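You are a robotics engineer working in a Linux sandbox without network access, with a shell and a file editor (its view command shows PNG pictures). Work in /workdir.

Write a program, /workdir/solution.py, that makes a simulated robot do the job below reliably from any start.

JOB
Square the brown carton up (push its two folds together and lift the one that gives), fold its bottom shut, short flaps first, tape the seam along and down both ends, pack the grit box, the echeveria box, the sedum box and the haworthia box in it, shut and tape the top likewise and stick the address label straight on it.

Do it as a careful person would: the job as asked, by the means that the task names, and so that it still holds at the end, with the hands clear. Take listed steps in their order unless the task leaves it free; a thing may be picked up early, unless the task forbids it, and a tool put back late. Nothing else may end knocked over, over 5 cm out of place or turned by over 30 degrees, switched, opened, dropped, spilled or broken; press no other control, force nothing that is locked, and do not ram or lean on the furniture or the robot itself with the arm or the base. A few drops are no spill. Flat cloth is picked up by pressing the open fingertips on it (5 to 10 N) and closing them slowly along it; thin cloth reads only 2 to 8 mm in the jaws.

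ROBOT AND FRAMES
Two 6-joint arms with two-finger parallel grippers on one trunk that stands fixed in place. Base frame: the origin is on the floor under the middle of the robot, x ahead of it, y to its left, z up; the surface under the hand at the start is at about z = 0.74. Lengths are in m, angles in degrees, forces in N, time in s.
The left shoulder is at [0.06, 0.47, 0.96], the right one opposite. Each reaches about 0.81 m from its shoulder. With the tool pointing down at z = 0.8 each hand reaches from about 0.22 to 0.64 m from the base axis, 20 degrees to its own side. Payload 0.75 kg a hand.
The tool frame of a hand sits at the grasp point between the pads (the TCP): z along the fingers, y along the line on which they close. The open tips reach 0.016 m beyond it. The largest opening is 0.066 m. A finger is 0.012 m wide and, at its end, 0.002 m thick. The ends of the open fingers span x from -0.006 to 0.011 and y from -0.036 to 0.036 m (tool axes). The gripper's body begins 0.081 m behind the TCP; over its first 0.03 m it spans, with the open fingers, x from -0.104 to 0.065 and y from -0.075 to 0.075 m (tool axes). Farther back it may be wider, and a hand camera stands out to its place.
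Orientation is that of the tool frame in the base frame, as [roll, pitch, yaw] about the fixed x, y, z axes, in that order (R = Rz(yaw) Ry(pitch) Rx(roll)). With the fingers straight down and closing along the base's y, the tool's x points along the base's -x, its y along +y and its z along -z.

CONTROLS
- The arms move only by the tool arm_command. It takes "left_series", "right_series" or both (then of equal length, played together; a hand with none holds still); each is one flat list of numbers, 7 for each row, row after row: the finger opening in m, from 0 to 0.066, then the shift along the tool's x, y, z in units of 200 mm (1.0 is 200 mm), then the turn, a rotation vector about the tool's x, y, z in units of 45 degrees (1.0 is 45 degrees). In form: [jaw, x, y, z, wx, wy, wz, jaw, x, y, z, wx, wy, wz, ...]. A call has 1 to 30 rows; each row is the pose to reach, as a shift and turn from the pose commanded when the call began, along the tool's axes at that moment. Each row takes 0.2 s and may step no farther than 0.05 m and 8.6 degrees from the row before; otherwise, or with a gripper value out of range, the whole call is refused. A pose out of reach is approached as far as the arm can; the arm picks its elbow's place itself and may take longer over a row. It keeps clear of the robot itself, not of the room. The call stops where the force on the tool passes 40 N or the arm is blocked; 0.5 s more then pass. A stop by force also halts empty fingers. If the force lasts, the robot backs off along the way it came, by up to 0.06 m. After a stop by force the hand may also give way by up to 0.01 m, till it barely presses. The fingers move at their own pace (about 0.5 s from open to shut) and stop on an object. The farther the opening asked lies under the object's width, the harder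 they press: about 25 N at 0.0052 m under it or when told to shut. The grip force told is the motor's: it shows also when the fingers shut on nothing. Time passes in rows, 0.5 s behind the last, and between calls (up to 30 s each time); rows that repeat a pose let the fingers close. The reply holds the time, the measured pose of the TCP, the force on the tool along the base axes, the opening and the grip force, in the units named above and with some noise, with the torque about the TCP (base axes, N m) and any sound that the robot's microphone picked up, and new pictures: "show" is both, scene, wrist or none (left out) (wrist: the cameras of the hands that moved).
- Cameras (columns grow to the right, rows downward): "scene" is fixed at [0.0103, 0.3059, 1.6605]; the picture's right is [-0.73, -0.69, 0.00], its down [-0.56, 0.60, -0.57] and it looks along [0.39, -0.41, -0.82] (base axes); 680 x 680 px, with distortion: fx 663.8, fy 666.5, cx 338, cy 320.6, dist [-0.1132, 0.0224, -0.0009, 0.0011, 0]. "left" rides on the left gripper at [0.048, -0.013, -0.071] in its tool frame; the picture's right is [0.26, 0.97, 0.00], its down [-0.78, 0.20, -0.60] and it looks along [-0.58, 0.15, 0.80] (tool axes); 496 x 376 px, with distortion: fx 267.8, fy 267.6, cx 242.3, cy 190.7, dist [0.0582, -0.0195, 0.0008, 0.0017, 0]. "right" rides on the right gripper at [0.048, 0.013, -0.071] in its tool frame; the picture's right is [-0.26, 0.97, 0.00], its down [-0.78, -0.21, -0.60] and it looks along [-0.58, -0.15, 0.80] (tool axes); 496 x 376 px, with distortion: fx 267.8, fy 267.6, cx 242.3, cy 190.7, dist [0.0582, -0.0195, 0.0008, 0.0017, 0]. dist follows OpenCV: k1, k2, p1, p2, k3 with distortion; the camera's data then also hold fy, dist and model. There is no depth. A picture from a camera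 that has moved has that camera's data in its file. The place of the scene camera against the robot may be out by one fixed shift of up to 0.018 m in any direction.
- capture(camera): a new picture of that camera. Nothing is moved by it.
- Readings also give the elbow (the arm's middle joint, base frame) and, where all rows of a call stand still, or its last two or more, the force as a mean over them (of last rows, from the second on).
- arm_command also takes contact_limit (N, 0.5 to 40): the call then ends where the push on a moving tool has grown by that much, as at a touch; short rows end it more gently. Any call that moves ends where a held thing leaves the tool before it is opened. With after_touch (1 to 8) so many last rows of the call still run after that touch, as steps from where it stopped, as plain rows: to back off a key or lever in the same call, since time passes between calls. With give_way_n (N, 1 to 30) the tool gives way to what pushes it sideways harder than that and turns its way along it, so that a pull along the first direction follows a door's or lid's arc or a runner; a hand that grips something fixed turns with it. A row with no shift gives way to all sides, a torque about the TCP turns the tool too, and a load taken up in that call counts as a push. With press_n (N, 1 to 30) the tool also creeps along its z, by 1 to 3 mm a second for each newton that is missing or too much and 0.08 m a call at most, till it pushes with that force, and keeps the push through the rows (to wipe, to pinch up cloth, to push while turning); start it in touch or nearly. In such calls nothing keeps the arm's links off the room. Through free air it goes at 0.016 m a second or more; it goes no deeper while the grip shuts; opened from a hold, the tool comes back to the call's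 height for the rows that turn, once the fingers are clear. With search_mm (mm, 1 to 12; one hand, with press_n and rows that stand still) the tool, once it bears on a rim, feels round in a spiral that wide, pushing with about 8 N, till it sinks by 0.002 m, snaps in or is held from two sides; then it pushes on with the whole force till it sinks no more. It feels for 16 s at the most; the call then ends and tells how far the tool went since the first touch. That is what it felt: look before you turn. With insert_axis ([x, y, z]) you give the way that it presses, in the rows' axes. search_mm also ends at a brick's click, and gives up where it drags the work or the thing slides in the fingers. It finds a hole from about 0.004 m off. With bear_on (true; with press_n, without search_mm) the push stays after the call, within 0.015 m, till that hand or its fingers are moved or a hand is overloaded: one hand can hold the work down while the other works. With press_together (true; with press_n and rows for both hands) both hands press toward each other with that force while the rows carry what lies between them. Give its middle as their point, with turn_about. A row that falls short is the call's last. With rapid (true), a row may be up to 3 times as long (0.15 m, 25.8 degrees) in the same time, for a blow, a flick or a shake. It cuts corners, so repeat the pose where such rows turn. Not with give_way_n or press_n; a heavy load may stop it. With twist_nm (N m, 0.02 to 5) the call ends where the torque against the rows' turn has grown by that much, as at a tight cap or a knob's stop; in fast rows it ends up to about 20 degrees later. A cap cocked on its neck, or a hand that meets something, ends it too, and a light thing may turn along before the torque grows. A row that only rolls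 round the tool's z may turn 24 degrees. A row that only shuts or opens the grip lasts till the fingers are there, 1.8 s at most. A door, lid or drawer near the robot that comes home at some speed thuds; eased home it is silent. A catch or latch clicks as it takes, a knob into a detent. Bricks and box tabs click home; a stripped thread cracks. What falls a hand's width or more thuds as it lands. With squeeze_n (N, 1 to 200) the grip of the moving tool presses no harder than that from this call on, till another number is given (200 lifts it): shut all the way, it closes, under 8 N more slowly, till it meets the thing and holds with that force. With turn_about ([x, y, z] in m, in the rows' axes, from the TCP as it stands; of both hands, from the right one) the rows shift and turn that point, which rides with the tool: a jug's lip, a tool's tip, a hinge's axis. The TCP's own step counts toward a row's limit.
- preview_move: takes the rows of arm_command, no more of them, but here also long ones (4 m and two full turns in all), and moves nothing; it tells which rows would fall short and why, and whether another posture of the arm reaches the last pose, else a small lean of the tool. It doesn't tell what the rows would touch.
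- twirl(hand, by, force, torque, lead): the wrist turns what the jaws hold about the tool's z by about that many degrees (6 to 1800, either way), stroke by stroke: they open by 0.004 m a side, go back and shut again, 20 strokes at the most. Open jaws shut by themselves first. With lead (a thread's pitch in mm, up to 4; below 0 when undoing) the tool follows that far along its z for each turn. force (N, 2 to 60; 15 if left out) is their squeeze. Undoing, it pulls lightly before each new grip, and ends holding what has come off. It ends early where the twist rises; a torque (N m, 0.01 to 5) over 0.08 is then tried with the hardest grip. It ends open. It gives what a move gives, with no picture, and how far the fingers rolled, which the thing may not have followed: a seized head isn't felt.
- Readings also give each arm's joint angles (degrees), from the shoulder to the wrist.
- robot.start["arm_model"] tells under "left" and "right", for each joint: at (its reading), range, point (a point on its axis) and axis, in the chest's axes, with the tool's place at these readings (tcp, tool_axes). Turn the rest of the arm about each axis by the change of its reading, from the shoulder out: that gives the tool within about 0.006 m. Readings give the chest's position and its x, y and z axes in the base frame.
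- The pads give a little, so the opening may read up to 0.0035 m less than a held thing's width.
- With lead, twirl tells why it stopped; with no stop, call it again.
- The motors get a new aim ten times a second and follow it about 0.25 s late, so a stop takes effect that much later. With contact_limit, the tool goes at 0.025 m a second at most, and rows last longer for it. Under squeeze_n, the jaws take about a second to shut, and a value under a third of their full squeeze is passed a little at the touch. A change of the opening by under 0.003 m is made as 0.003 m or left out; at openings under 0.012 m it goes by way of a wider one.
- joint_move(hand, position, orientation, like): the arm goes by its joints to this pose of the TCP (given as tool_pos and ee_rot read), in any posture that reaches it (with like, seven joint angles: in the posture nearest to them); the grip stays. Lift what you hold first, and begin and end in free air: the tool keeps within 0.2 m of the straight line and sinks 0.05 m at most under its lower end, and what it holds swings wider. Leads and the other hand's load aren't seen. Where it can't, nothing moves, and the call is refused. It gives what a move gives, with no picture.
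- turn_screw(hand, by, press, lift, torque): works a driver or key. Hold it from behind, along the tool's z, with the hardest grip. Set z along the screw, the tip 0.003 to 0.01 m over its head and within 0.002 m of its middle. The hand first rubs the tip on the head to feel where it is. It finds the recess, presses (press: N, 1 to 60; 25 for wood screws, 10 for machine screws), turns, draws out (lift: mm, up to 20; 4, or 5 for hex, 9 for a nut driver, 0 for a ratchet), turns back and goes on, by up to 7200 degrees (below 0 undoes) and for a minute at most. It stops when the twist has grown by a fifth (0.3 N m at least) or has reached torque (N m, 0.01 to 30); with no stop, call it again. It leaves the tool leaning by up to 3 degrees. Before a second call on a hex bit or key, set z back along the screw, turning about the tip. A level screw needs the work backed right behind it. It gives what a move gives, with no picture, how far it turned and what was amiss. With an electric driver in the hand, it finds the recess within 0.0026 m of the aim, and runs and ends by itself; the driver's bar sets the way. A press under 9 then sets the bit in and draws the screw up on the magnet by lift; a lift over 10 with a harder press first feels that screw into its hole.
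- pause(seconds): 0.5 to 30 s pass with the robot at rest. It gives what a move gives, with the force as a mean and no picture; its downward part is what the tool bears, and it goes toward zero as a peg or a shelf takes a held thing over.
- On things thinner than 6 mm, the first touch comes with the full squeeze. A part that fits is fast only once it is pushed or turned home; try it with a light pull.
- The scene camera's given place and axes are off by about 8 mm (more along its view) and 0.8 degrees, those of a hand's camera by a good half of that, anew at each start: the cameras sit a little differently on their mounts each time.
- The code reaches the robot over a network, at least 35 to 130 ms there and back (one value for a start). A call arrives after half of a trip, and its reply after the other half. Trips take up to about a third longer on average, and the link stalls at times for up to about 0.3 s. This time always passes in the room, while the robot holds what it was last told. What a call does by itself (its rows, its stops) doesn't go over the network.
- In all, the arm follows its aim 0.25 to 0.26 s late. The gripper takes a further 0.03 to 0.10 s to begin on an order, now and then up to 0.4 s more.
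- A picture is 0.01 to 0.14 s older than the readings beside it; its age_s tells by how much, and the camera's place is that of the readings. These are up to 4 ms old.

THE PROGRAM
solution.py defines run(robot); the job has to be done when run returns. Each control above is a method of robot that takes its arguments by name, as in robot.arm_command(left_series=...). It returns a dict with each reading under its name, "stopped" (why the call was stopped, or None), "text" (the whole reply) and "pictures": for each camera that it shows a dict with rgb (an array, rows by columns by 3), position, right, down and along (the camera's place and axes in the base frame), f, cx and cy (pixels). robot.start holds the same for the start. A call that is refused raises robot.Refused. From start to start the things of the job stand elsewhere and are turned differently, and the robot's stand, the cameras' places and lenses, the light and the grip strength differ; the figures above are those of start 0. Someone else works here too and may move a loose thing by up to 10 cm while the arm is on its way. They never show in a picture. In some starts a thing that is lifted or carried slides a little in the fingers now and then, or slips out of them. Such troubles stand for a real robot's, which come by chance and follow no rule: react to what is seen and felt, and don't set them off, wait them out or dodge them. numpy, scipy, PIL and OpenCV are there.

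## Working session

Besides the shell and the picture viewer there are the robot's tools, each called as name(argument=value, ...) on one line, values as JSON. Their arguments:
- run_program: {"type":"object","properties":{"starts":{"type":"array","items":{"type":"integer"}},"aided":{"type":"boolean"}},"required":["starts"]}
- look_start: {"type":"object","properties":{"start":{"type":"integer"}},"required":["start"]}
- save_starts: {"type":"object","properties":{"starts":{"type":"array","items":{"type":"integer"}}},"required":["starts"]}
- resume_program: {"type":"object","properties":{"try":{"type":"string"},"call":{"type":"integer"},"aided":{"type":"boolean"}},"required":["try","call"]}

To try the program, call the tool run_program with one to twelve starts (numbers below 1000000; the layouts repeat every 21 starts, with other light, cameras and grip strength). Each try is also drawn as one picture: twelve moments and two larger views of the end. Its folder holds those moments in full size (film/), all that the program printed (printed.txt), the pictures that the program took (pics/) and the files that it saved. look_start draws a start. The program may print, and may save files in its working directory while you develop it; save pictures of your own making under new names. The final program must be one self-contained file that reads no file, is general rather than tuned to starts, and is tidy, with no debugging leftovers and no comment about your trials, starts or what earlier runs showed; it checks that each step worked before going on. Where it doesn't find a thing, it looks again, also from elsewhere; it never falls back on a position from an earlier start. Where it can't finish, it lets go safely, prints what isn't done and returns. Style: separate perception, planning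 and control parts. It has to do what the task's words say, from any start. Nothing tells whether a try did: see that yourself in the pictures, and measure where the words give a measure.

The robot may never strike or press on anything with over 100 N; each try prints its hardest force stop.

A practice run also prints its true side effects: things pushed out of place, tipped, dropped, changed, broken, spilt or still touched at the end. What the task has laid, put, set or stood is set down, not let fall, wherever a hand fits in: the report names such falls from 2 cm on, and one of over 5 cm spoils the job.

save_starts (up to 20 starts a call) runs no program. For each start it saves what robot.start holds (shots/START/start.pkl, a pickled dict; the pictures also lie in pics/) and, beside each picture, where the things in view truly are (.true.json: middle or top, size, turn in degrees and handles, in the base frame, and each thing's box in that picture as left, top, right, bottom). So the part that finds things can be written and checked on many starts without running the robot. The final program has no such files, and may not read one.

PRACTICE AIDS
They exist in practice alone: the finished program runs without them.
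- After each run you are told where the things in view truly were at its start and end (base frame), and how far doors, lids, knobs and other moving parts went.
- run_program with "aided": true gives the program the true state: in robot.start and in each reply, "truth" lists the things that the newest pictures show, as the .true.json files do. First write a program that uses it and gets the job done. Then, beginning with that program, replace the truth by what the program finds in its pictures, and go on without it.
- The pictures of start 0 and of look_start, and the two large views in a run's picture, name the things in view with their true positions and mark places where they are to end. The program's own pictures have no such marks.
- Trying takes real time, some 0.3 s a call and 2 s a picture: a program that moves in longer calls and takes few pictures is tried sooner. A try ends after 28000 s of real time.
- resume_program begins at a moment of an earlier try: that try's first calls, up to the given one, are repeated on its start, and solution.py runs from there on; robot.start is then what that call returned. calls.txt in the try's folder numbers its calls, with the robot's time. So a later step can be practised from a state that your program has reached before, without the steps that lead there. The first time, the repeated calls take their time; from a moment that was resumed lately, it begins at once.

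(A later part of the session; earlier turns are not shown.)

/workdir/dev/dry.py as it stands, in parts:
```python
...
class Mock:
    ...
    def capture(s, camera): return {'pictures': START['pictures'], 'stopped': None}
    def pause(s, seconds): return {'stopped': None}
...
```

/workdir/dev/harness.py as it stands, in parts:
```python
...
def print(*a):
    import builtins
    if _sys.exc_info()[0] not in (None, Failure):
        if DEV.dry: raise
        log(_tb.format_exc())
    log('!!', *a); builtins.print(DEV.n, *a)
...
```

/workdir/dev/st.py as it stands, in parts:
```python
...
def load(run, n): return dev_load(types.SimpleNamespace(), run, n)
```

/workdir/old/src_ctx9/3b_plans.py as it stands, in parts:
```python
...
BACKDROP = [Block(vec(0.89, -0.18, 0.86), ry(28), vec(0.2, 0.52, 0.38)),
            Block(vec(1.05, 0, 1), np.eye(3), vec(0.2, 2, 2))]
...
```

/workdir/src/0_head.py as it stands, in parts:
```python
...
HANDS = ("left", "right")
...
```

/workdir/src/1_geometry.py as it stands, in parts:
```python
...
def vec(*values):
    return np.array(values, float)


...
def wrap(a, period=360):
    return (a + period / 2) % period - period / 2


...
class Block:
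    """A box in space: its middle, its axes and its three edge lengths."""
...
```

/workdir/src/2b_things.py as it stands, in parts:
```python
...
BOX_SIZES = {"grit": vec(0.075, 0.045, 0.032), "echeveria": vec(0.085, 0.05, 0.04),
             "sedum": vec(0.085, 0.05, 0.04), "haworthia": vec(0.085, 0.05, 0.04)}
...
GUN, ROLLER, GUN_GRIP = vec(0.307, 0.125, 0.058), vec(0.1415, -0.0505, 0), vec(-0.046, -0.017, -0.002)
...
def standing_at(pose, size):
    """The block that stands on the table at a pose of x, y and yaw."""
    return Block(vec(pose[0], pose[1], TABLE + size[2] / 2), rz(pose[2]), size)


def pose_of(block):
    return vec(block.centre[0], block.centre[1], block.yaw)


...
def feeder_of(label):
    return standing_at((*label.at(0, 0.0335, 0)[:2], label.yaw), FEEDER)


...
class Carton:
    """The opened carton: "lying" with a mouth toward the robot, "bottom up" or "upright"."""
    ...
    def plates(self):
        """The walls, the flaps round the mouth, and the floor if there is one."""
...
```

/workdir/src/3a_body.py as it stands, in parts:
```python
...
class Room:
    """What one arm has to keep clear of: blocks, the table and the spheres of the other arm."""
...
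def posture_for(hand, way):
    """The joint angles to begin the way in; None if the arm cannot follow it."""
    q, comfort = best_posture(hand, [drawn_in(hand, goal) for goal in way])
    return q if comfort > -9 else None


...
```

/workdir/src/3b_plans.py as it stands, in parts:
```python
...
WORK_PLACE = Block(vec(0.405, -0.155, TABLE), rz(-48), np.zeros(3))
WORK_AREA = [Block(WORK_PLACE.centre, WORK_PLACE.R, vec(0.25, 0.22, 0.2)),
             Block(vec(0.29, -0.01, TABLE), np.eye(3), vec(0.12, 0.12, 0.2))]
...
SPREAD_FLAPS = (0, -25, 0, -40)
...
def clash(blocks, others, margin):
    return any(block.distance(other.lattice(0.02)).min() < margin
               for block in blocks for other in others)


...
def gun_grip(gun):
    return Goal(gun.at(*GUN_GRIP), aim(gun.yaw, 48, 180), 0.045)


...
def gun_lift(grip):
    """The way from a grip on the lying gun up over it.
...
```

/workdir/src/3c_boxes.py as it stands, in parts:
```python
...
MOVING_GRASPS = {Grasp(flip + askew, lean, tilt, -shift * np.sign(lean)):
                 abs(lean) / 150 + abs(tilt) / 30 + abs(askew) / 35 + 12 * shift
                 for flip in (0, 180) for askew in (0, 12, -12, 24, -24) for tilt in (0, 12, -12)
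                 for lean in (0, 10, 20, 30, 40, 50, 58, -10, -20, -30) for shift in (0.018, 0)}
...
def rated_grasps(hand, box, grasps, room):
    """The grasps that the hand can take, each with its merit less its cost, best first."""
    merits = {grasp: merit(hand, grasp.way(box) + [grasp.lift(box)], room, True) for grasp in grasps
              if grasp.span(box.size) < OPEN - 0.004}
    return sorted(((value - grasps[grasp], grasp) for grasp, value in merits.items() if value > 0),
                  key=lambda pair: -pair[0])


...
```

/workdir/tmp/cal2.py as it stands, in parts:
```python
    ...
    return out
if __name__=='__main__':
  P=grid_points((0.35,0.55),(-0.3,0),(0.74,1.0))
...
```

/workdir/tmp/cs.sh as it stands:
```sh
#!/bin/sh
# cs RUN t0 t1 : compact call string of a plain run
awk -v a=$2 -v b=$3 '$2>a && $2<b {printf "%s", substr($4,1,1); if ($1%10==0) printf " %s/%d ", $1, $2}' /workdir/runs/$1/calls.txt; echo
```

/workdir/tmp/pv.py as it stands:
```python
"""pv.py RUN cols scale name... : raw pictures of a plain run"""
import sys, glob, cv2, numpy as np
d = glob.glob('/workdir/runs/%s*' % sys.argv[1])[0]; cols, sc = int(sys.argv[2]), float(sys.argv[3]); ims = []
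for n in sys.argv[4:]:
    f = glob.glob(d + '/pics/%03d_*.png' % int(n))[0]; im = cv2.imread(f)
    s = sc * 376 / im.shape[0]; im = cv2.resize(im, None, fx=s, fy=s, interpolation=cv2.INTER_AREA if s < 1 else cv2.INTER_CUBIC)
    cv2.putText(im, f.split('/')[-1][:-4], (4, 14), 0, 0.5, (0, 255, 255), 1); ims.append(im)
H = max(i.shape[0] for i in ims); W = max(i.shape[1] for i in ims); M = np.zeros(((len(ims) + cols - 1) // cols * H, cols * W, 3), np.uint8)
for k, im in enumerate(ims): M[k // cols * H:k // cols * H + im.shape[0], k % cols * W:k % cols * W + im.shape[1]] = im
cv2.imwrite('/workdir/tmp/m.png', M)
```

```bash
cd /workdir && cat dev/harness.py; cat tmp/e.py
```

```text
import pickle as _pk, types as _ty, time as _time, sys as _sys, traceback as _tb
np.set_printoptions(precision=4, suppress=True, linewidth=170)
_G = globals()
class _P(_pk.Pickler):
    def persistent_id(s, o):
        if o is DEV.robot: return 'robot'
        if isinstance(o, type) and _G.get(o.__name__) is o and o.__module__ == Goal.__module__: return 'cls:' + o.__name__
class _U(_pk.Unpickler):
    def persistent_load(s, k): return DEV.robot if k == 'robot' else _G[k[4:]]
DEV = _ty.SimpleNamespace(robot=None, n=0, truth={}, root=None, mem={}, views=[], stage='', dry=False, watch=True, depth=0, file=None)
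def log(*a):
    if DEV.dry: return
    if DEV.file is None: DEV.file = open('log.txt', 'w', buffering=1)
    DEV.file.write(' '.join(map(str, (DEV.n,) + a)) + '\n')
def dev_save():
    if DEV.dry: return
    with open('st.pkl', 'ab') as f:
        import io; b = io.BytesIO(); _P(b).dump((DEV.root, DEV.truth, DEV.mem)); _pk.dump((DEV.n, b.getvalue()), f)
def dev_load(robot, run, n):
    import glob, io
    DEV.robot = robot; DEV.n = n
    with open('/workdir/runs/%sst.pkl' % run if run.endswith('/') else glob.glob('/workdir/runs/%s*/st.pkl' % run)[0], 'rb') as f:
        while True:
            k, b = _pk.load(f)
            if k == n: break
    DEV.root, DEV.truth, DEV.mem = _U(io.BytesIO(b)).load()
    c = DEV.root.arms.calibration
    if not hasattr(c, 'casts'): c.casts = dict(left=vec(-0.1, 0.12), right=vec(0, 0.05), scene=vec(-0.02, 0.08))
    a = DEV.root.arms
    if not hasattr(a, 'trail'): a.trail, a.heard = [], ''; DEV.root.__class__ = Job
    return DEV.root
def dev_new(robot):
    DEV.robot = robot; dev_note(robot.start); j = DEV.root = JOB(robot)
    for k in ('pictures', 'truth'): j.arms.reading.pop(k, None)
    return j
def dev_note(r):
    for t in r.get('truth') or []:
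        k = t['name'].replace('brown carton ', ''); old = DEV.truth.get(k)
        if old and 'centre' in t and 'now' not in t and 'centre' in old and norm(vec(*t['centre']) - old['centre']) > 0.012 and DEV.root is not None:
            d = min(norm(DEV.root.arms.pose(h).p - old['centre']) for h in HANDS)
            if k != 'red tape gun' or 'gun' in DEV.root.things: log('   MOVED', k, old['centre'], old.get('yaw'), '->', t['centre'], t.get('yaw'), 'tilt', t.get('tilt'), 'since', old['n'], 'hand %.2f' % d)
        DEV.truth[k] = dict(t, n=DEV.n)
_call, _view, _move, _lead = Arms.call, Arms.view, Arms.move, Arms.lead
def _dev_call(self, name, **kw):
    if DEV.root is not None: dev_save()
    try: r = _call(self, name, **kw)
    except Exception as e: log('   REFUSED', name, str(e)[:200]); raise
    DEV.n += 1; dev_note(r); self.reading.pop('pictures', None); self.reading.pop('truth', None); DEV.last = r
    odd = {k: x for k, x in r.items() if k not in ('text', 'truth', 'pictures', 'time', 'taken') and x is not None and not k.startswith(('left_', 'right_', 'chest', 'left joints', 'right joints', 'stops so', 'stopped in'))}
    if odd: log('   ODD', name, str(odd)[:200])
    return r
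def _dev_view(self, name, tag='', quick=False):
    settled = self.settled
    if quick: self.settled = True
    v = _view(self, name); picture = DEV.last['pictures'][name]
    if quick: self.settled = settled
    DEV.views.append(dict(n=DEV.n, stage=DEV.stage, tag=tag or _sys._getframe(1).f_code.co_name.replace('view_from', _sys._getframe(2).f_code.co_name), quick=quick, name=name, told=v.told, K=v.K, dist=picture['dist'], read={h: self.read_joints(h) for h in HANDS}, jaw={h: self.opening(h) for h in HANDS}, truth=dict(DEV.truth), sum=int(np.asarray(picture['rgb']).astype(np.int64).sum())))
    return v
def tube():
    t = DEV.truth; L, R_ = vec(*t['left wall']['centre']), vec(*t['right wall']['centre'])
    X = unit(R_ - L); Z = -vec(*t['left wall']['axis']); Z = unit(Z - X * (Z @ X))
    return (L + R_) / 2, np.column_stack([X, np.cross(Z, X), Z])
def flaps(which=''):
    return ' '.join('%s=%d%s' % (''.join(w[0] for w in k.split()), round(t['now']), '' if DEV.n - t.get('n', 0) < 4 else '?') for k, t in sorted(DEV.truth.items()) if 'now' in t and (which in k or k == 'left wall'))
def mm(v): return '[%s]' % ' '.join('%d' % round(1000 * x) for x in v)
def true_text():
    try: c, K = tube()
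    except KeyError: return ''
    j = DEV.root; top = j.carton is not None and j.carton.stance == 'upright'
    return '| %s %.0f Z%s %s' % (mm(c), heading(K[:, 0]), '[%.1f %.1f %.1f]' % tuple(K[:, 2]), flaps('top' if top else 'bottom'))
def true_gun(a):
    g = DEV.truth['red tape gun']; P = a.pose('right'); c, h = ((vec(*x) - P.p) @ P.R for x in (g['centre'], g['handles'][0]))
    u = unit(c - h); z = unit(np.cross(u, vec(0, -1, 0))); T = np.column_stack([u, np.cross(z, u), z]) @ rz(-10.3)
    return Block(c, T, GUN), DEV.n - g['n'] < 2
def tell(a, tag, hands):
    if DEV.dry: return
    if DEV.watch: a.view('scene', tag, True)
    log(tag, *['%s e%s F%s w%.0f' % (h[0].upper(), mm(a.pose(h).p - a.goal(h).p), mm(a.force(h) / 1000), 1000 * a.opening(h)) for h in hands], true_roller(a) if tag.startswith('roll') else true_text())
def _wrap(f):
    def g(self, *a, **k):
        fr = _sys._getframe(1); small = fr.f_code.co_name == 'grip' and fr.f_back.f_code.co_name == 'reach'
        while fr.f_code.co_name in ('grip', 'shift', 'perform'): fr = fr.f_back
        DEV.depth += 1
        try: return f(self, *a, **k)
        finally:
            DEV.depth -= 1
            if not DEV.depth and not small: tell(self, fr.f_code.co_name, [h for h in HANDS if h in k])
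    return g
Arms.call, Arms.view, Arms.move, Arms.lead = _dev_call, _dev_view, _wrap(_move), _wrap(_lead)
def _spy(name, text):
    f = _G[name]
    def g(*a, **k):
        t = _time.time(); r = f(*a, **k)
        if not DEV.dry: log('  ', name, text(r, *a), '%.1fs' % (_time.time() - t))
        return r
    _G[name] = g
def _pose(p): return '%s %.1f' % (mm(p[:2]), p[2])
_spy('find_carton', lambda r, *a: '%s skew %.0f flaps %s sure %.2f %s' % (_pose(r[0].pose), r[0].skew, np.round(r[0].flaps), r[1], true_text()))
def _gun_text(r, *a):
    s = 'roller %s was %s sure %.2f' % (mm(r[0].at(*ROLLER)), mm(a[2].at(*ROLLER)), r[1])
    if 'red tape gun' in DEV.truth: b, fresh = true_gun(DEV.root.arms); s += ' true %s %s' % (mm(b.at(*ROLLER)), fresh)
    return s
_spy('find_held_gun', _gun_text)
_spy('best_transfer', lambda r, *a: r and '%s %s to %s' % (r[0], r[1], _pose(pose_of(r[2]))))
_spy('squaring_place', lambda r, *a: r and '%s -> %s' % (_pose(pose_of(lower_wall(a[0]))), _pose(pose_of(lower_wall(r)))))
TRUE = dict({k: k + ' box' for k in BOX_SIZES}, gun='red tape gun', label='address label')
_search = Scene.search
def _dev_search(self, name, views, poses):
    b, s = _search(self, name, views, poses); t = DEV.truth.get(TRUE.get(name))
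    e = 'err %s %.0f' % (mm(b.centre[:2] - t['centre'][:2]), wrap(b.yaw - t['yaw'], 180)) if t else ''
    log('   see', name, _sys._getframe(1).f_code.co_name, _sys._getframe(2).f_code.co_name, len(views), _pose(pose_of(b)), 'sure %.2f' % s, e)
    return b, s
Scene.search = _dev_search
def stage(j, name, *args):
    DEV.stage = name; log('==', name, 't=%.0f' % j.arms.reading['time']); return getattr(j, name)(*args)
def run(robot):
    t = _time.time()
    try: trial(robot)
    except Exception as e:
        if DEV.dry: raise
        log(_tb.format_exc()); print('FAILED in', DEV.stage, repr(e)[:150])
    finally:
        if DEV.root is not None:
            dev_save(); print('end at call', DEV.n, 'real %.0f s' % (_time.time() - t))
            if not DEV.dry: _pk.dump((DEV.root.arms.calibration.x, DEV.views), open('views.pkl', 'wb'))
JOB = Job
_spy('tape_share', lambda r, *a: '%s end %s views %d' % (r, a[2:3], len(a[0])))
_spy('box_share', lambda r, *a: '%s %.2f' % (a[1], r))
_spy('find_label', lambda r, *a: '%s sure %.2f true %s' % (_pose(pose_of(r[0])), r[1], [DEV.truth.get('address label', {}).get(k) for k in ('centre', 'yaw')]))
def print(*a):
    import builtins
    if _sys.exc_info()[0] not in (None, Failure):
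        if DEV.dry: raise
        log(_tb.format_exc())
    log('!!', *a); builtins.print(DEV.n, *a)
def flow(j, first=0, last=99):
    for k, (what, step) in list(enumerate(j.steps()))[first:last]:
        DEV.stage = what; DEV.mem['step'] = k; log('==', k, what, 't=%.0f' % j.arms.reading['time'])
        if not j.attempt(what, step, getattr(DEV, 'tries', 4)): print('GAVE UP at step', k); return
    print('ALL DONE')
def dev_resume(robot, *runs):
    """find the saved state that matches robot.start among these runs (prefixes)"""
    import glob, io
    DEV.robot = robot
    if DEV.dry: return dev_load(robot, *DRY)
    best = None
    for f in [f for r in runs for f in glob.glob('/workdir/runs/%s*/calls.txt' % r)]:
        for line in open(f):
            w = line.split()
            if len(w) > 2 and w[0].isdigit() and abs(float(w[1]) - robot.start['time']) < 2.5:
                try: j = dev_load(robot, f.split('/')[-2] + '/', int(w[0]))
                except (EOFError, IndexError): continue
                d = sum(np.abs(np.array(j.arms.reading[h + '_joint angles']) - robot.start[h + '_joint angles']).max() for h in HANDS) + abs(j.arms.reading['time'] - robot.start['time'])
                if best is None or d <= best[0]: best = d, f.split('/')[-2] + '/', int(w[0])
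    j = dev_load(robot, *best[1:]); log('resumed', best); return j
def true_roller(a):
    b, fresh = true_gun(a); P = a.pose('right'); c, K = tube(); rim = DEV.root.rim
    X = K[:, 0] * np.sign(K[:, 0] @ rim.R[:, 0]); R = rz(heading(X)); top = vec(c[0], c[1], rim.centre[2])
    return 'roller true %s%s est %s tool %s' % (mm((P.p + P.R @ b.at(*ROLLER) - top) @ R), '' if fresh else '?', mm((P.p + P.R @ DEV.root.held_gun.at(*ROLLER) - rim.centre) @ rim.R), mm(b.at(*ROLLER)))
def trial(robot):
    DEV.tries = 4
    flow(dev_new(robot))
```

```bash
cd /workdir && cat > solution.py <<'E'
def run(robot):
    for c in ("right", "scene", "left"):
        r = robot.capture(camera=c)
        print(c, [t for t in r.get("truth") or [] if "gun" in t["name"]][:1] if c == "right" else "")
    print({k: v for k, v in robot.start.items() if k.startswith("right_") and "joint" not in k})
    for k in range(3):
        r = robot.pause(seconds=0.7); print(r["right_grip_width"], r["right_force"])
        robot.capture(camera="right")
E
```

```text
(no output)
```

resume_program(try="085_start96", call=453, aided=true)

```text
start 96: the program ran to its end; ended at 672 s after 9 calls; force stops 0; side effects: none; picture: runs/086_start96/film.png
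truly, at the start (base frame, m): grit box middle [0.367, 0.151, 0.756], turned -27.0 degrees; brown carton inside top [0.449, -0.165, 0.818], turned -99.0 degrees; echeveria box middle [0.391, 0.046, 0.76], turned 121.0 degrees; sedum box middle [0.481, 0.239, 0.76], turned -19.0 degrees; haworthia box middle [0.533, 0.013, 0.76], turned 23.0 degrees; address label middle [0.629, 0.142, 0.815], turned -68.0 degrees; brown carton left bottom flap middle [0.415, -0.123, 0.748], turned to 0.0 degrees (shut 90.0, open 0.0); brown carton front bottom flap middle [0.405, -0.157, 0.742], turned to 0.0 degrees (shut 90.0, open 0.0); brown carton back bottom flap middle [0.381, -0.305, 0.751], turned to 0.0 degrees (shut 90.0, open 0.0); brown carton left wall middle [0.496, -0.137, 0.748], turned to 2.0 degrees (shut 90.0, open 0.0); brown carton right bottom flap middle [0.379, -0.341, 0.744], turned to -0.0 degrees (shut 90.0, open 0.0); brown carton back wall middle [0.466, -0.319, 0.751], turned to 178.0 degrees (shut 90.0, open 0.0); brown carton left top flap middle [0.578, -0.15, 0.748], turned to 0.0 degrees (shut 90.0, open 0.0); brown carton right wall middle [0.46, -0.354, 0.744], turned to 2.0 degrees (shut 90.0, open 0.0); brown carton front top flap middle [0.576, -0.186, 0.742], turned to 0.0 degrees (shut 90.0, open 0.0); label feeder middle [0.66, 0.155, 0.777], turned -68.0 degrees
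truly, at the end (base frame, m): brown carton middle [0.356, -0.222, 0.864], turned -47.0 degrees; brown carton inside top [0.411, -0.17, 0.906], turned -47.0 degrees; echeveria box middle [0.377, 0.261, 0.76], turned 90.0 degrees; sedum box middle [0.481, 0.239, 0.76], turned -19.0 degrees; haworthia box middle [0.529, 0.108, 0.76], turned 14.0 degrees; address label middle [0.629, 0.142, 0.815], turned -68.0 degrees; brown carton back bottom flap middle [0.435, -0.138, 0.912], turned to 90.3 degrees (shut 90.0, open 0.0); brown carton left bottom flap middle [0.36, -0.113, 0.908], turned to 90.0 degrees (shut 90.0, open 0.0); red tape gun middle [0.627, -0.692, 0.786], turned 7.0 degrees; brown carton back wall middle [0.463, -0.112, 0.864], turned to 87.7 degrees (shut 90.0, open 0.0); brown carton left wall middle [0.332, -0.086, 0.864], turned to 92.3 degrees (shut 90.0, open 0.0); brown carton front bottom flap middle [0.383, -0.196, 0.912], turned to 90.3 degrees (shut 90.0, open 0.0); brown carton right bottom flap middle [0.459, -0.222, 0.908], turned to 90.0 degrees (shut 90.0, open 0.0); brown carton back top flap middle [0.463, -0.112, 0.778], turned to 0.7 degrees (shut 90.0, open 0.0); brown carton right wall middle [0.486, -0.248, 0.864], turned to 92.3 degrees (shut 90.0, open 0.0); brown carton right top flap middle [0.486, -0.248, 0.782], turned to -0.0 degrees (shut 90.0, open 0.0)
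truly, parts that move: brown carton left bottom flap turns from 90 (shut) to 0 (open) degrees: 0 at the start, 0 to 135.1 on the way, 90 at the end; brown carton front bottom flap turns from 90 (shut) to 0 (open) degrees: 0 at the start, -1.4 to 90.3 on the way, 90.3 at the end; brown carton back bottom flap turns from 90 (shut) to 0 (open) degrees: 0 at the start, -2.2 to 90.3 on the way, 90.3 at the end; brown carton left wall turns from 90 (shut) to 0 (open) degrees: 2 at the start, 2 to 135 on the way, 92.3 at the end; brown carton right bottom flap turns from 90 (shut) to 0 (open) degrees: -0 at the start, -0 to 134.2 on the way, 90 at the end; brown carton back wall turns from 90 (shut) to 0 (open) degrees: 178 at the start, 45 to 178 on the way, 87.7 at the end; brown carton left top flap turns from 90 (shut) to 0 (open) degrees: 0 at the start, 0 to 0 on the way, 0 at the end; brown carton right wall turns from 90 (shut) to 0 (open) degrees: 2 at the start, 2 to 135 on the way, 92.3 at the end
right [{'name': 'red tape gun', 'centre': [0.627, -0.692, 0.786], 'size': [0.307, 0.125, 0.058], 'yaw': 7.0, 'tilt': 90, 'foot_top_z': [0.706, 0.865], 'handles': [[0.537, -0.704, 0.758]]}]
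scene 
left 
{'right_tool_pos': [0.5615, -0.6097, 0.806], 'right_ee_rot': [173.4, -48.4, 26.4], 'right_force': [1.8, -1.3, 0.6], 'right_moment': [0.1, -0.01, 0.06], 'right_grip_width': 0.0, 'right_grasp_force': 26.0, 'right_elbow': [0.254, -0.5699, 1.1741]}
0.0 [0.1, 0.2, -1.1]
0.0 [1.3, -0.3, -0.3]
0.0 [0.3, -0.5, -0.8]
```

```bash
cd /workdir && cp old/solution_085.py solution.py; ls runs/086_start96/pics | grep png | tr '\n' ' '; ./py tmp/pv.py 086_start96 3 1.1 $(ls runs/086_start96/pics | grep png | sort -n | awk -F_ '{print $1}' | uniq | tail -6 | head -3 | tr '\n' ' '); grep -h "red tape gun" runs/085_start96/printed.txt | head -2; ls shots | tr '\n' ' '; ./py - <<'E'
import json,glob
for f in glob.glob('/workdir/shots/12/pics/*right*.true.json')[:1]:
    for t in json.load(open(f)) if isinstance(json.load(open(f)),list) else json.load(open(f)).get('things',[]):
        if 'gun' in t['name']: print(t)
E
```

```text
503_right.png 504_scene.png 505_left.png 507_right.png 509_right.png 511_right.png 0 1 10 11 12 13 14 15 16 17 18 19 2 3 4 5 6 7 8 9 
```

View /workdir/tmp/m.png

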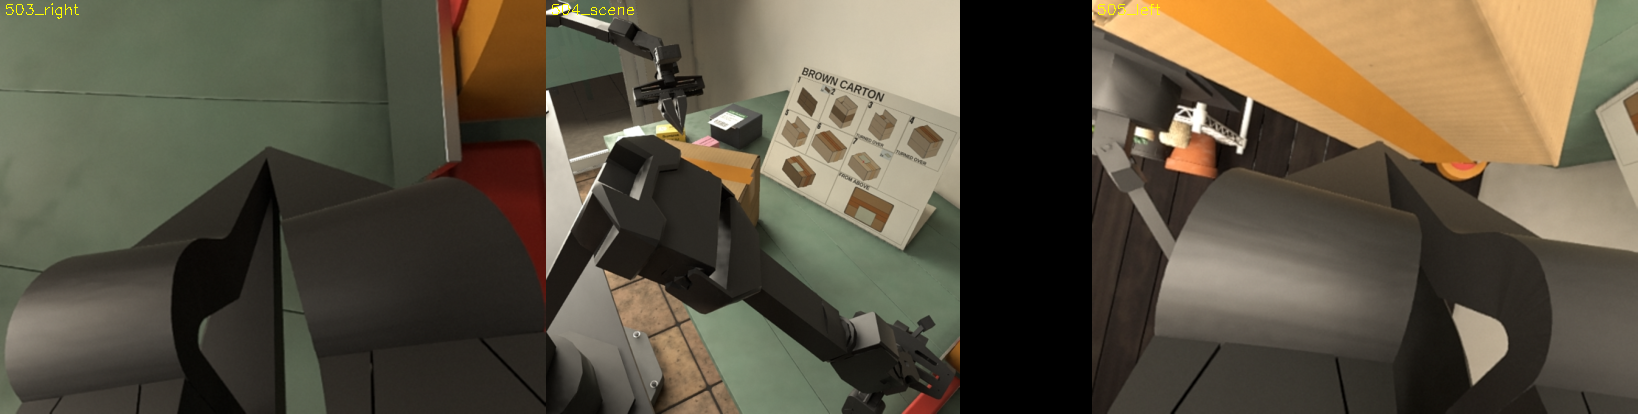

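```bash
cd /workdir && cat dev/lay.py | head -40; cat dev/lib.py | head -30; sed -n 1,110p src/3b_plans.py
```

```text
from st import *
from plan_view import truth
def layout(n):
    T=truth(n); B=lambda t: Block(vec(*t['centre']),rz(t['yaw']),vec(*t['size']))
    th={k:B(T[k+' box']) for k in BOX_SIZES if k+' box' in T}
    for k,m in (('gun','red tape gun'),('feeder','label feeder'),('label','address label')):
        if m in T: th[k]=B(T[m])
    flat=Block(vec(*T['brown carton']['centre'][:2],TABLE),rz(T['brown carton']['yaw']),np.zeros(3)) if 'brown carton' in T else None
    return th,flat
import sys; sys.path.insert(0, '/workdir/dev')
import build as _b
exec(compile(_b.source(), 'all_src', 'exec'))
np.set_printoptions(precision=4, suppress=True, linewidth=190)
# ----------------------------------------------------------------------------
# Planning: the hands' ways through each step
# ----------------------------------------------------------------------------

SURVEY = {
    "left": [(50, 40, 60, -20, 110, 45), (50, 35, 65, -25, 45, 90), (50, 30, 85, -75, 25, 30),
             (70, -5, 115, -55, 65, -45), (75, 25, 95, -70, 90, -115), (35, 25, 65, -15, 95, -95),
             (-15, -20, 150, -110, -70, -155), (50, -15, 140, 0, 20, 90),
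             (55, 35, 70, 140, -45, 95)],
    "right": [(65, 35, 55, -10, 90, 0), (60, 45, 55, -60, 85, 30), (35, 45, 65, 70, 60, 50),
              (60, 40, 55, 120, -75, 50), (25, -10, 145, 145, 20, -20), (-20, 15, 95, 75, 75, 0),
              (20, 5, 105, -15, 25, 5), (65, 0, 125, -125, 20, -70), (40, 40, 55, -145, -55, 140)]}
OVERVIEWS = [("right", 0.46, -0.22, 20, 60, 0.38), ("right", 0.5, -0.48, 45, 55, 0.36),
             ("right", 0.46, -0.55, -10, 65, 0.35), ("left", 0.46, -0.1, -45, 50, 0.42),
             ("left", 0.5, 0.14, -25, 65, 0.36), ("left", 0.38, 0.28, -15, 70, 0.36)]
PARKED = {"left": vec(-5, -20, 105, 0, 85, -5), "right": vec(-5, -20, 105, 0, 85, -5)}
WORK_PLACE = Block(vec(0.405, -0.155, TABLE), rz(-48), np.zeros(3))
WORK_AREA = [Block(WORK_PLACE.centre, WORK_PLACE.R, vec(0.25, 0.22, 0.2)),
             Block(vec(0.29, -0.01, TABLE), np.eye(3), vec(0.12, 0.12, 0.2))]
GUN_CENTRE, GUN_WEIGHT, GUN_GIVE = vec(0.03, 0, 0), 3.8, 6.3
SPREAD_FLAPS = (0, -25, 0, -40)
END = {"left": -1, "right": 1}


def viewpoint(target, azimuth, dip, distance, off=46):
    """A pose that shows the target to the hand's camera, `off` the line of the fingers."""
    R = aim(azimuth, 90 - off - dip)
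    return Goal(target - distance * aim(azimuth, 90 - dip)[:, 2] - R @ vec(0.048, 0, -0.071),
                R, OPEN)


def best_viewpoint(hand, target, aside, room):
    """A pose from which the hand sees the target against the table; None if there is none."""
    toward = heading(target - SHOULDER[hand])
    goals = (viewpoint(target, toward + SIDE[hand] * (aside + turn), dip, distance, 24)
             for turn in (0, 20, -25) for dip in (55, 45, 65, 35) for distance in (0.42, 0.35))
    return next((goal for goal in goals if merit(hand, [goal], room) >= 1), None)


def easiest(hand, ways):
    return max(ways, key=lambda way: best_posture(hand, [drawn_in(hand, goal) for goal in way])[1])


def goals_of(legs, hand):
    """A motion is a list of legs; each holds a speed and the goals of the hands that move."""
    return [goal for leg in legs for goal in leg.get(hand, [])]


def lower_wall(flat):
    """The middle of the long wall that the flat carton lies on."""
    return Block(flat.at(-WIDTH / 2, 0, -FLAT[2] / 2), flat.R, np.zeros(3))


def squaring_lane(base):
    """The room that the carton and the left hand take up while it is squared."""
    return [Block(base.at(0.04, 0, 0), base.R, vec(0.44, 0.26, 0.2)),
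            Block(base.at(-0.215, 0, 0), base.R, vec(0.1, 0.12, 0.2))]


def slide_track(flat, place):
    return [standing_at(pose, FLAT) for pose in np.linspace(pose_of(flat), pose_of(place), 4)[1:]]


def clash(blocks, others, margin):
    return any(block.distance(other.lattice(0.02)).min() < margin
               for block in blocks for other in others)


def squaring_place(flat, fixtures, boxes, effort):
    """The flat carton's best place for squaring: in both hands' reach, clear of the fixtures,
    near to where it lies, and with few boxes to be put aside. None if there is none.
    Any shift at all has to be worth the `effort`, a length."""
    def cost(place):
        x, y, yaw = pose_of(lower_wall(place))
        shift = norm(place.centre - flat.centre) + abs(place.yaw - flat.yaw) / 700
        awkward = max(0, abs(x - 0.425) - 0.02) + max(0, abs(y + 0.15) - 0.04)
        awkward += max(0, abs(yaw + 80) - 12) / 500
        return (shift + effort * (shift > 0) + 5 * awkward
                + 0.05 * sum(clash(squaring_lane(lower_wall(place)), [box], 0) for box in boxes))

    def is_clear(place):
        base, room = lower_wall(place), Room(fixtures)
        leaning = Carton("lying", pose_of(base) - 0.075 * base.R[:, 0], 45).plates()
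        return (not clash(slide_track(flat, place), fixtures, 0.004 * (place is not flat))
                and not clash(leaning + [standing_at(pose_of(base), vec(0.27, FLAT[1], 0.15))],
                              fixtures, 0.004)
                and all(merit(hand, [goal.shifted(0.016 * UP) for goal in way], room, True) > 0.5
                        for hand, way in (("left", [fold_stop(base, angle=angle) for angle in (0, 90)]),
                                          ("right", [fold_pusher(base, 0.278, 0, 0)]))))

    def is_roomy(place):
        """Whether it will do even if the slide falls a finger's width short."""
        back = pose_of(flat) - pose_of(place)
        back *= 0.014 / max(0.014, norm(back[:2]) + abs(back[2]) / 400)
        return is_clear(place) and (place is flat or is_clear(standing_at(pose_of(place) + back, FLAT)))

    places = [standing_at((*(vec(x, y, 0) + rz(yaw)[:, 0] * WIDTH / 2)[:2], yaw), FLAT)
              for x, y, yaw in grid_points(np.arange(0.405, 0.47, 0.015),
                                           np.arange(-0.2, -0.07, 0.015), range(-98, -59, 6))]
    places = sorted([flat] + places, key=cost)
    return next(itertools.chain(filter(is_roomy, places), filter(is_clear, places)), None)


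def sliding_ways(flat, place, room):
    """The open fingertips pressing on the flat carton and drawing it to its place.
    It takes both hands to turn it; the right one alone does where the left one has no room."""
    def way(along, across, turn, lean):
        def on(block, force, rise=0.0):
            return touch_goal(block.at(along, across, 0.002 + rise), UP, aim(block.yaw + turn, lean),
                              force, OPEN)
```

```bash
cd /workdir && cat dev/dry.py | head -120; cat dev/dry_more.py | head -40; grep -n "^def \|^class \|^[A-Z_]* =" src/1_geometry.py | tr '\n' ' '
```

```text
"""run solution.py against an ideal mock robot (catches errors and reach failures)"""
import sys; sys.path.insert(0, '/workdir/dev')
import runpy, os, sys, pickle, numpy as np, io, contextlib
from scipy.spatial.transform import Rotation
os.makedirs('/tmp/dry', exist_ok=True); os.chdir('/tmp/dry')
G = runpy.run_path('/workdir/solution.py'); G = G['run'].__globals__
START = pickle.load(open('/workdir/shots/13/start.pkl', 'rb'))
class Mock:
    class Refused(Exception): pass
    start = START; width = 0.021
    def arms(s):
        r = G['DEV'].root; return getattr(r, 'arms', r)
    def out(s, h, p, R, jaw, near):
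        q = G['inverse_near'](h, p, R, near)
        if q is None: print('   MOCK: out of reach', h, p); q = near
        return {h + '_tool_pos': list(p), h + '_ee_rot': list(Rotation.from_matrix(R).as_euler('xyz', True)), h + '_joint angles': list(np.insert(q, 2, 0)), h + '_grip_width': jaw or s.width}
    def arm_command(s, **k):
        r = {'stopped': None}; a = s.arms()
        if 'squeeze_n' in k: s.width = 0.0465 if k['squeeze_n'] < 100 else 0.021
        for h in ('left', 'right'):
            if h + '_series' in k:
                rows = np.reshape(k[h + '_series'], (-1, 7)); st = a.state[h].sent; q = a.read_joints(h); assert len(rows) <= 30
                for row in rows:
                    p, R = st.p + st.R @ row[1:4] * 0.2, st.R @ G['turned'](row[4:] * 45); o = s.out(h, p, R, row[0], q); q = np.delete(o[h + '_joint angles'], 2)
                r.update(o)
        s.check(r)
        return r
    def check(s, r, kind='rows'):
        a = s.arms(); q = {h: np.delete(r.get(h + '_joint angles', a.reading[h + '_joint angles']), 2) + a.calibration.offsets(h) for h in ('left', 'right')}
        L, R = (G['body_spheres'](h, q[h], a.state[h].sent.jaw) for h in q); g = (G['cdist'](L[0], R[0]) - L[1][:, None] - R[1]).min()
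        if g < float(os.environ.get('GAP', 0.03)): print('   MOCK: arms %.0f mm apart after call' % (g * 1000), G['DEV'].n + 1, kind, G['DEV'].stage, [f.name for f in __import__('traceback').extract_stack() if f.name not in ('g', 'call', '_dev_call', 'play', 'check')][5:9])
    def joint_move(s, hand, position, orientation, like):
        r = dict(s.out(hand, np.array(position), Rotation.from_euler('xyz', orientation, True).as_matrix(), s.arms().opening(hand), np.delete(like, 2)), stopped=None); s.check(r, 'SWING'); return r
    def capture(s, camera): return {'pictures': START['pictures'], 'stopped': None}
    def pause(s, seconds): return {'stopped': None}
G['DEV'].dry = True; G['Calibration'].solve = G['Calibration'].balance = lambda *a: True
Block, vec = G['Block'], G['vec']
TH = {k: Block(*b) for k, b in pickle.load(open('/workdir/tmp/gauged.pkl', 'rb'))[int(sys.argv[1]) if sys.argv[1:] else 13].items()}
G['find_table'] = lambda v: Block(vec(0.6, -0.2, 0.24), np.eye(3), vec(0.7, 1.3, 1))
def find(s, name, views, reach=None): s.things.setdefault(name, TH[name]); return True
G['Scene'].find = find; G['Scene'].refit = lambda s, name, views: (s.things[name], 2); G['Scene'].update = lambda *a: []
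G['Scene'].uncluttered = lambda s, v: list(v); G['find_carton'] = lambda v, c, *a, **k: (c, 2); G['find_held_gun'] = lambda v, t, h: (h, 2)
G['tape_share'] = G['box_share'] = lambda *a: 1; G['find_label'] = lambda v, p, h: (Block(vec(0, 0, 0), G['rz'](p[len(p) // 2][2]), G['LABEL']), 2); G['CardCover'].__init__ = lambda *a: None; G['CardCover'].score = G['CardCover'].upright_share = lambda *a: 0
exec(open('/workdir/dev/dry_more.py').read())
G['run'](Mock()); print('dry run ok, calls up to', G['DEV'].n)


_pose0 = G['Arms'].pose
G['Arms'].pose = lambda s, h: s.state[h].goal or _pose0(s, h)
5:def vec(*values): 9:UP = vec(0, 0, 1) 12:def norm(v): 16:def unit(v): 21:def sin(a): 25:def cos(a): 29:def wrap(a, period=360): 33:def heading(v): 37:def grid_points(*axes): 41:def rx(a): 45:def ry(a): 49:def rz(a): 53:def turn_of(R): 57:def turned(v): 61:def aim(yaw, lean, roll=0): 66:def frame(z, y): 73:SIDE = {"left": -1, "right": 1} 74:SHOULDER = {"left": vec(0.06, 0.47, 0.96), "right": vec(0.06, -0.47, 0.96)} 76:FULL_STRETCH = 0.604 77:JOINT_LOW = vec(-175, -104, 16, -175, -105, -175) 78:JOINT_HIGH = vec(175, 70, 178, 175, 126, 175) 81:def forward(hand, q): 92:def joint_axes(hand, q): 103:def inverse(hand, p, R, flipped=False): 122:def inverse_near(hand, p, R, near): 131:def joint_margin(q): 136:class Block: 168:class Goal: 185:def tip_goal(tip, R, jaw=None, push=(0, 0, 0)): 190:def touch_goal(point, normal, R, force=0.0, jaw=0.0): 
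```

```bash
cd /workdir && sed -n 110,128p src/3b_plans.py; sed -n 136,195p src/1_geometry.py; cat > tmp/nk.py <<'E'
from lib import *
import pickle, time
GA = pickle.load(open('/workdir/tmp/gauged.pkl','rb'))
later = Carton("upright", pose_of(WORK_PLACE), 0, SPREAD_FLAPS).plates()
def guard(l): return replace(l, size=l.size + vec(0.02, 0.02, 0.04))
def best(box, blocks):
    r = [(v, h, g) for h in HANDS for v, g in rated_grasps(h, box, MOVING_GRASPS, Room(blocks))[:1]]
    if not r: return '   none'.ljust(30), -9
    v, h, g = max(r, key=lambda t: t[0]); return ('%5.2f %s a%d l%d t%d o%.0f' % (v, h[0], wrap(g.turn,180), g.lean, g.tilt, g.offset*1000)).ljust(30), v
if __name__ == '__main__':
  for n in sorted(GA):
    th = {k: Block(*b) for k, b in GA[n].items()}
    for name in BOX_SIZES:
        box = th[name]
        fixed = BACKDROP + [feeder_of(th['label']), th['gun']] + [th[k] for k in BOX_SIZES if k != name]
        if box.centre[0] < 0.48: continue
        a = best(box, fixed + [th['label']] + later); b = best(box, fixed + [guard(th['label'])] + later); c = best(box, fixed + [guard(th['label']), th['flat']])
        if b[1] < 0.6: print(n, name[:4], np.round(pose_of(box), 2), 'clash' if clash(WORK_AREA, [box], 0.005) else '     ', '| later', a[0], '| guarded', b[0], '| now', c[0], flush=True)
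E
./py tmp/nk.py
```

```text
                              force, OPEN)

        return [on(flat, 0, 0.08), on(flat, 0, 0.015), on(flat, 0), on(flat, 8),
                on(place, 8), on(place, 0), on(place, 0, 0.08)]

    def best(hand, *choices):
        return max(((merit(hand, [goal.shifted(0.01 * UP) for goal in goals], room), goals)
                    for goals in itertools.starmap(way, itertools.product(*choices))),
                   key=lambda rated: rated[0])

    fit, left = best("left", (-0.12, -0.15), (0, -0.07), (20, 0, 45), (40, 25))
    right = best("right", (0.06, 0.03) if fit > 0 else (0.012,), (0, -0.035), (90,), (0, 10, 20))[1]
    return {"left": left, "right": right} if fit > 0 else {"right": right}


def fold_stop(base, force=0.0, jaw=0.0037, angle=0):
    """The left fingers on the table as a stop for the left fold. They stand so far apart
    that the upper one meets the fold between its two layers, where a push opens it best.
    As the end walls rise to the angle, the hand leans back out of their way."""
class Block:
    """A box in space: its middle, its axes and its three edge lengths."""
    centre: np.ndarray
    R: np.ndarray
    size: np.ndarray

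    @property
    def yaw(self):
        return heading(self.R[:, 0])

    def at(self, *local):
        return self.centre + self.R @ vec(*local)

    def way(self, *local):
        return self.R @ vec(*local)

    def corners(self):
        signs = np.array(list(itertools.product((-0.5, 0.5), repeat=3)))
        return self.centre + (signs * self.size) @ self.R.T

    def lattice(self, spacing=0.03):
        """Points that fill the box, no farther apart than this."""
        steps = [np.linspace(-s / 2, s / 2, 1 + math.ceil(s / spacing)) for s in self.size]
        return self.centre + grid_points(*steps) @ self.R.T

    def distance(self, points):
        """Signed distance of each point from the box."""
        d = np.abs((points - self.centre) @ self.R) - self.size / 2
        return np.linalg.norm(np.maximum(d, 0), axis=-1) + np.minimum(d.max(-1), 0)


@dataclass
class Goal:
    """A pose of the TCP, the opening of the fingers, and the force and torque to exert there."""
    p: np.ndarray
    R: np.ndarray
    jaw: float = None
    push: np.ndarray = field(default_factory=lambda: np.zeros(3))
    twist: np.ndarray = field(default_factory=lambda: np.zeros(3))

    def shifted(self, shift, **changes):
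        """The goal moved into free air, where it pushes on nothing."""
        return replace(Goal(self.p + shift, self.R, self.jaw), **changes)

    @property
    def tip(self):
        return self.p + self.R[:, 2] * TIP


def tip_goal(tip, R, jaw=None, push=(0, 0, 0)):
    """The goal that puts the middle between the fingertips at `tip`."""
    return Goal(tip - R[:, 2] * TIP, R, jaw, vec(*push))


def touch_goal(point, normal, R, force=0.0, jaw=0.0):
    """The goal where the fingertips bear on a face at `point`, against its normal."""
    across = R.T @ normal
    corner = vec(0.0025 - 0.006 * np.clip(4 * across[0], -1, 1),
                 0 if jaw else -0.002 * np.clip(4 * across[1], -1, 1), TIP)
    return Goal(point - R @ corner, R, jaw, -force * normal)
0 hawo [  0.53   0.12 -83.8 ]       | later  0.76 l a0 l30 t0 o0           | guarded  0.46 l a0 l50 t0 o0           | now  0.46 l a0 l50 t0 o0          
5 hawo [  0.53   0.09 101.22]       | later  0.05 l a0 l0 t12 o-0          | guarded -0.68 l a12 l40 t12 o-18       | now -0.68 l a12 l40 t12 o-18      
13 grit [  0.62  -0.05 150.62]       | later    none                        | guarded    none                        | now -1.36 r a24 l40 t12 o-18      
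19 hawo [ 0.5   0.05 24.07]       | later  0.50 l a0 l0 t-12 o-0         | guarded  0.50 l a0 l0 t-12 o-0         | now  0.50 l a0 l0 t-12 o-0        
```

```bash
cd /workdir && tmp/cs.sh 085_start77 130 330; ./py tmp/pv.py 085_start77 4 0.8 $(ls runs/085_start77/pics | grep png | sort -n | awk -F_ '$1>168 && $1<330 {print $1}' | head -16| tr '\n' ' ')
```

```text
j 140/130 pcjpcjjpcj 150/138 jpcjjjpcap 160/175 caajjaaaaj 170/192 jjjpcccaaa 180/206 jpcjjpccjj 190/217 jpcccaaajp 200/228 cjjpccjjpc 210/238 apcajpcjpc 220/248 jjjpccajja 230/261 jjpcccaaaa 240/275 aaajjjapaa 250/318 ajjjpcajjp 260/328 cc
```

View /workdir/tmp/m.png

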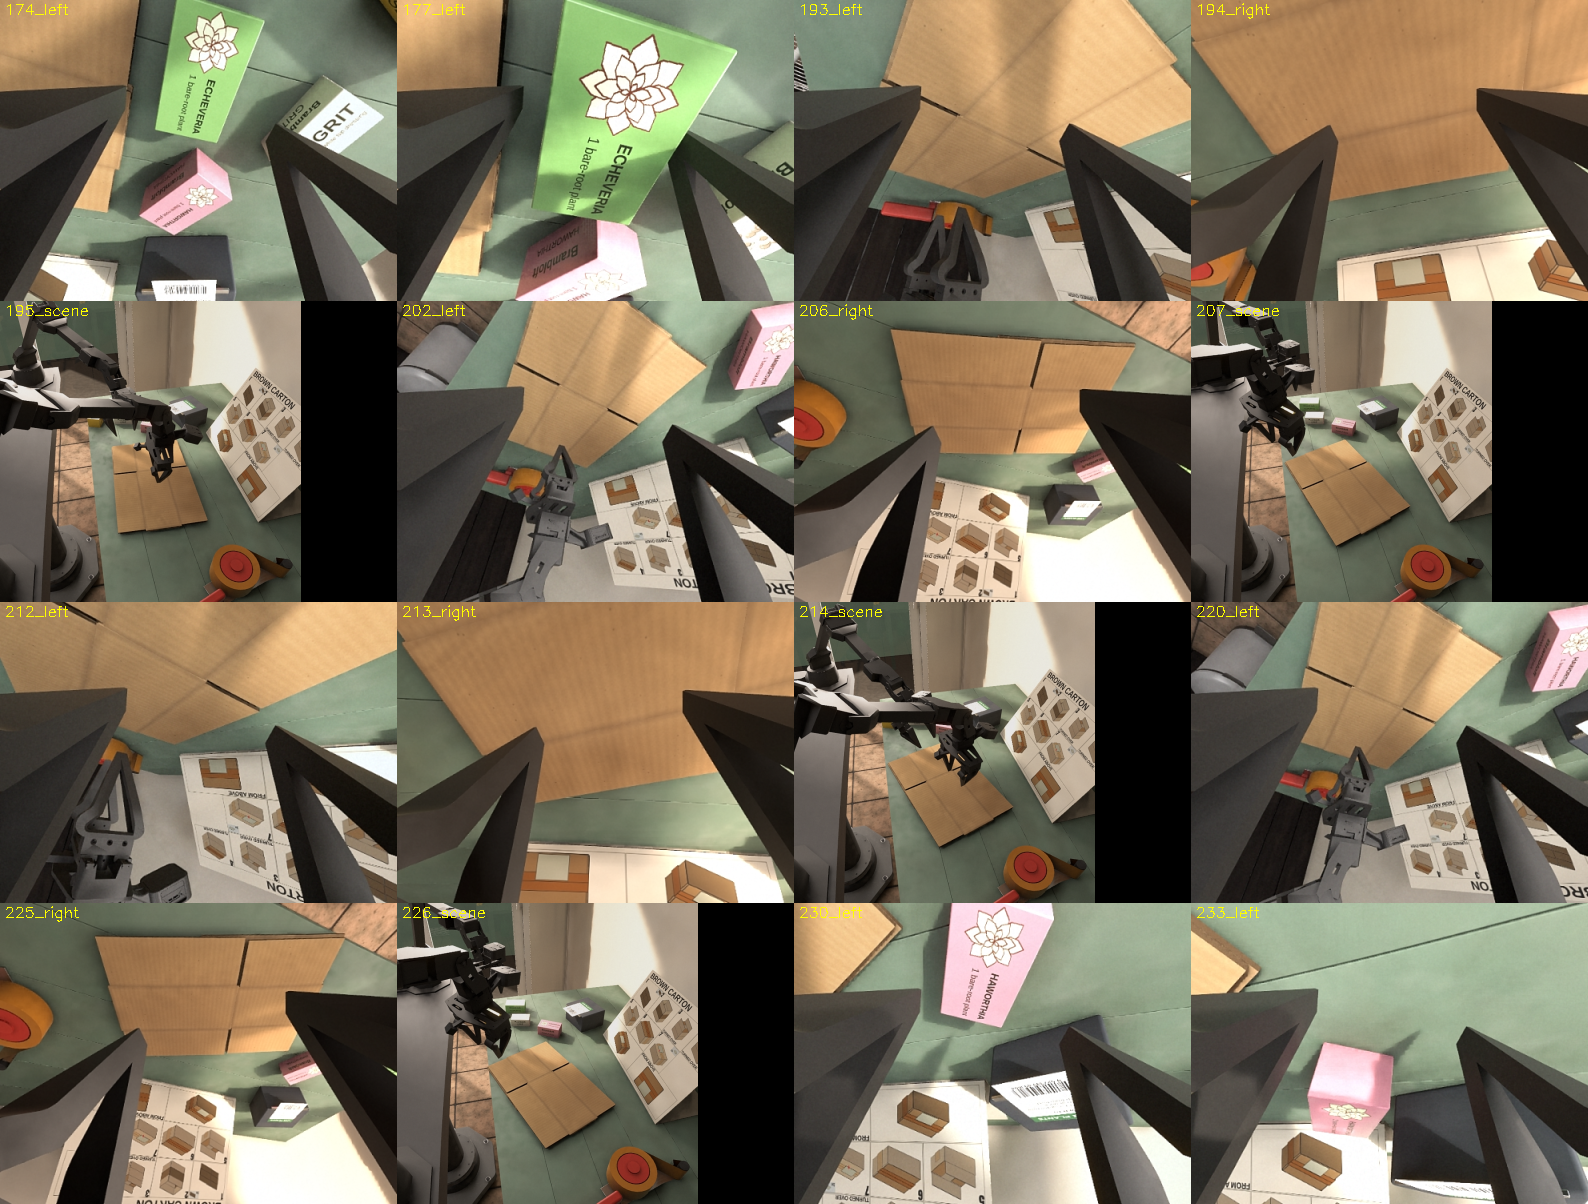

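```bash
cd /workdir && cat dev/sub.py; cat src/0_head.py; ./py - <<'E'
from lib import *
for x,y in ((0.45,-0.55),(0.55,-0.55),(0.63,-0.53),(0.62,-0.65),(0.5,-0.68),(0.68,-0.6)):
    ok=[]
    for yaw in range(-180,180,15):
        g=standing_at((x,y,yaw),GUN)
        try:
            up=gun_lift(gun_grip(g)); q=posture_for('right',up[::-1])
            if q is not None: ok.append(yaw)
        except Failure: pass
    print(x,y,ok)
import pickle
GA = pickle.load(open('/workdir/tmp/gauged.pkl','rb'))
print([tuple(np.round(pose_of(Block(*GA[n]['gun'])),2)) for n in sorted(GA)])
E
```

```text
def sub(f, a, b, n=1):
    f = '/workdir/src/' + f + '.py' if '/' not in f else f
    s = open(f).read(); assert s.count(a) >= 1, (f, a); open(f, 'w').write(s.replace(a, b) if n == 0 else s.replace(a, b, n))
def between(f, a, b, new):
    """replace from the start of a up to (not including) b"""
    f = '/workdir/src/' + f + '.py' if '/' not in f else f
    s = open(f).read(); i = s.index(a); k = s.index(b, i + len(a)) if b else len(s); open(f, 'w').write(s[:i] + new + s[k:])
"""Erect a flat carton, tape its bottom, pack four boxes, tape its top and label it.

Lengths are in m, angles in degrees, forces in N; places are in the base frame.
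The file has five parts: geometry, perception, planning, control and the job.
"""
import copy
import itertools
import math
from contextlib import suppress
from dataclasses import dataclass, field, replace
from functools import cached_property, lru_cache, partial

import cv2
import numpy as np
from scipy.spatial.distance import cdist
from scipy.spatial.transform import Rotation

HANDS = ("left", "right")
OTHER = {"left": "right", "right": "left"}
TABLE = 0.74
OPEN = 0.066
TIP = 0.016


class Failure(Exception):
    """A step that could not be done."""
0.45 -0.55 [-180, -165, -150, -135, -120, -105, -90, -75, -60, -45, -30, -15, 0, 15, 30, 45, 60, 75, 90, 105, 120, 135, 150, 165]
0.55 -0.55 [-120, -105, -90, -75, -60, -45, -30, -15, 0, 15, 30, 45, 60, 75, 90]
0.63 -0.53 [-90, -75, -60, -45, -30, -15, 0, 15, 30, 45, 60]
0.62 -0.65 [-90, -75, -60, -45, -30, -15, 0, 15, 30, 45]
0.5 -0.68 [-135, -120, -105, -90, -75, -60, -45, -30, -15, 0, 15, 30, 45, 60, 75]
0.68 -0.6 [-75, -60, -45, -30, -15, 0, 15, 30, 45]
[(np.float64(0.52), np.float64(-0.52), np.float64(22.2)), (np.float64(0.5), np.float64(-0.48), np.float64(35.35)), (np.float64(0.52), np.float64(-0.51), np.float64(10.22)), (np.float64(0.52), np.float64(-0.5), np.float64(10.55)), (np.float64(0.47), np.float64(-0.56), np.float64(9.62)), (np.float64(0.52), np.float64(-0.56), np.float64(10.07)), (np.float64(0.52), np.float64(-0.51), np.float64(9.35))]
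```

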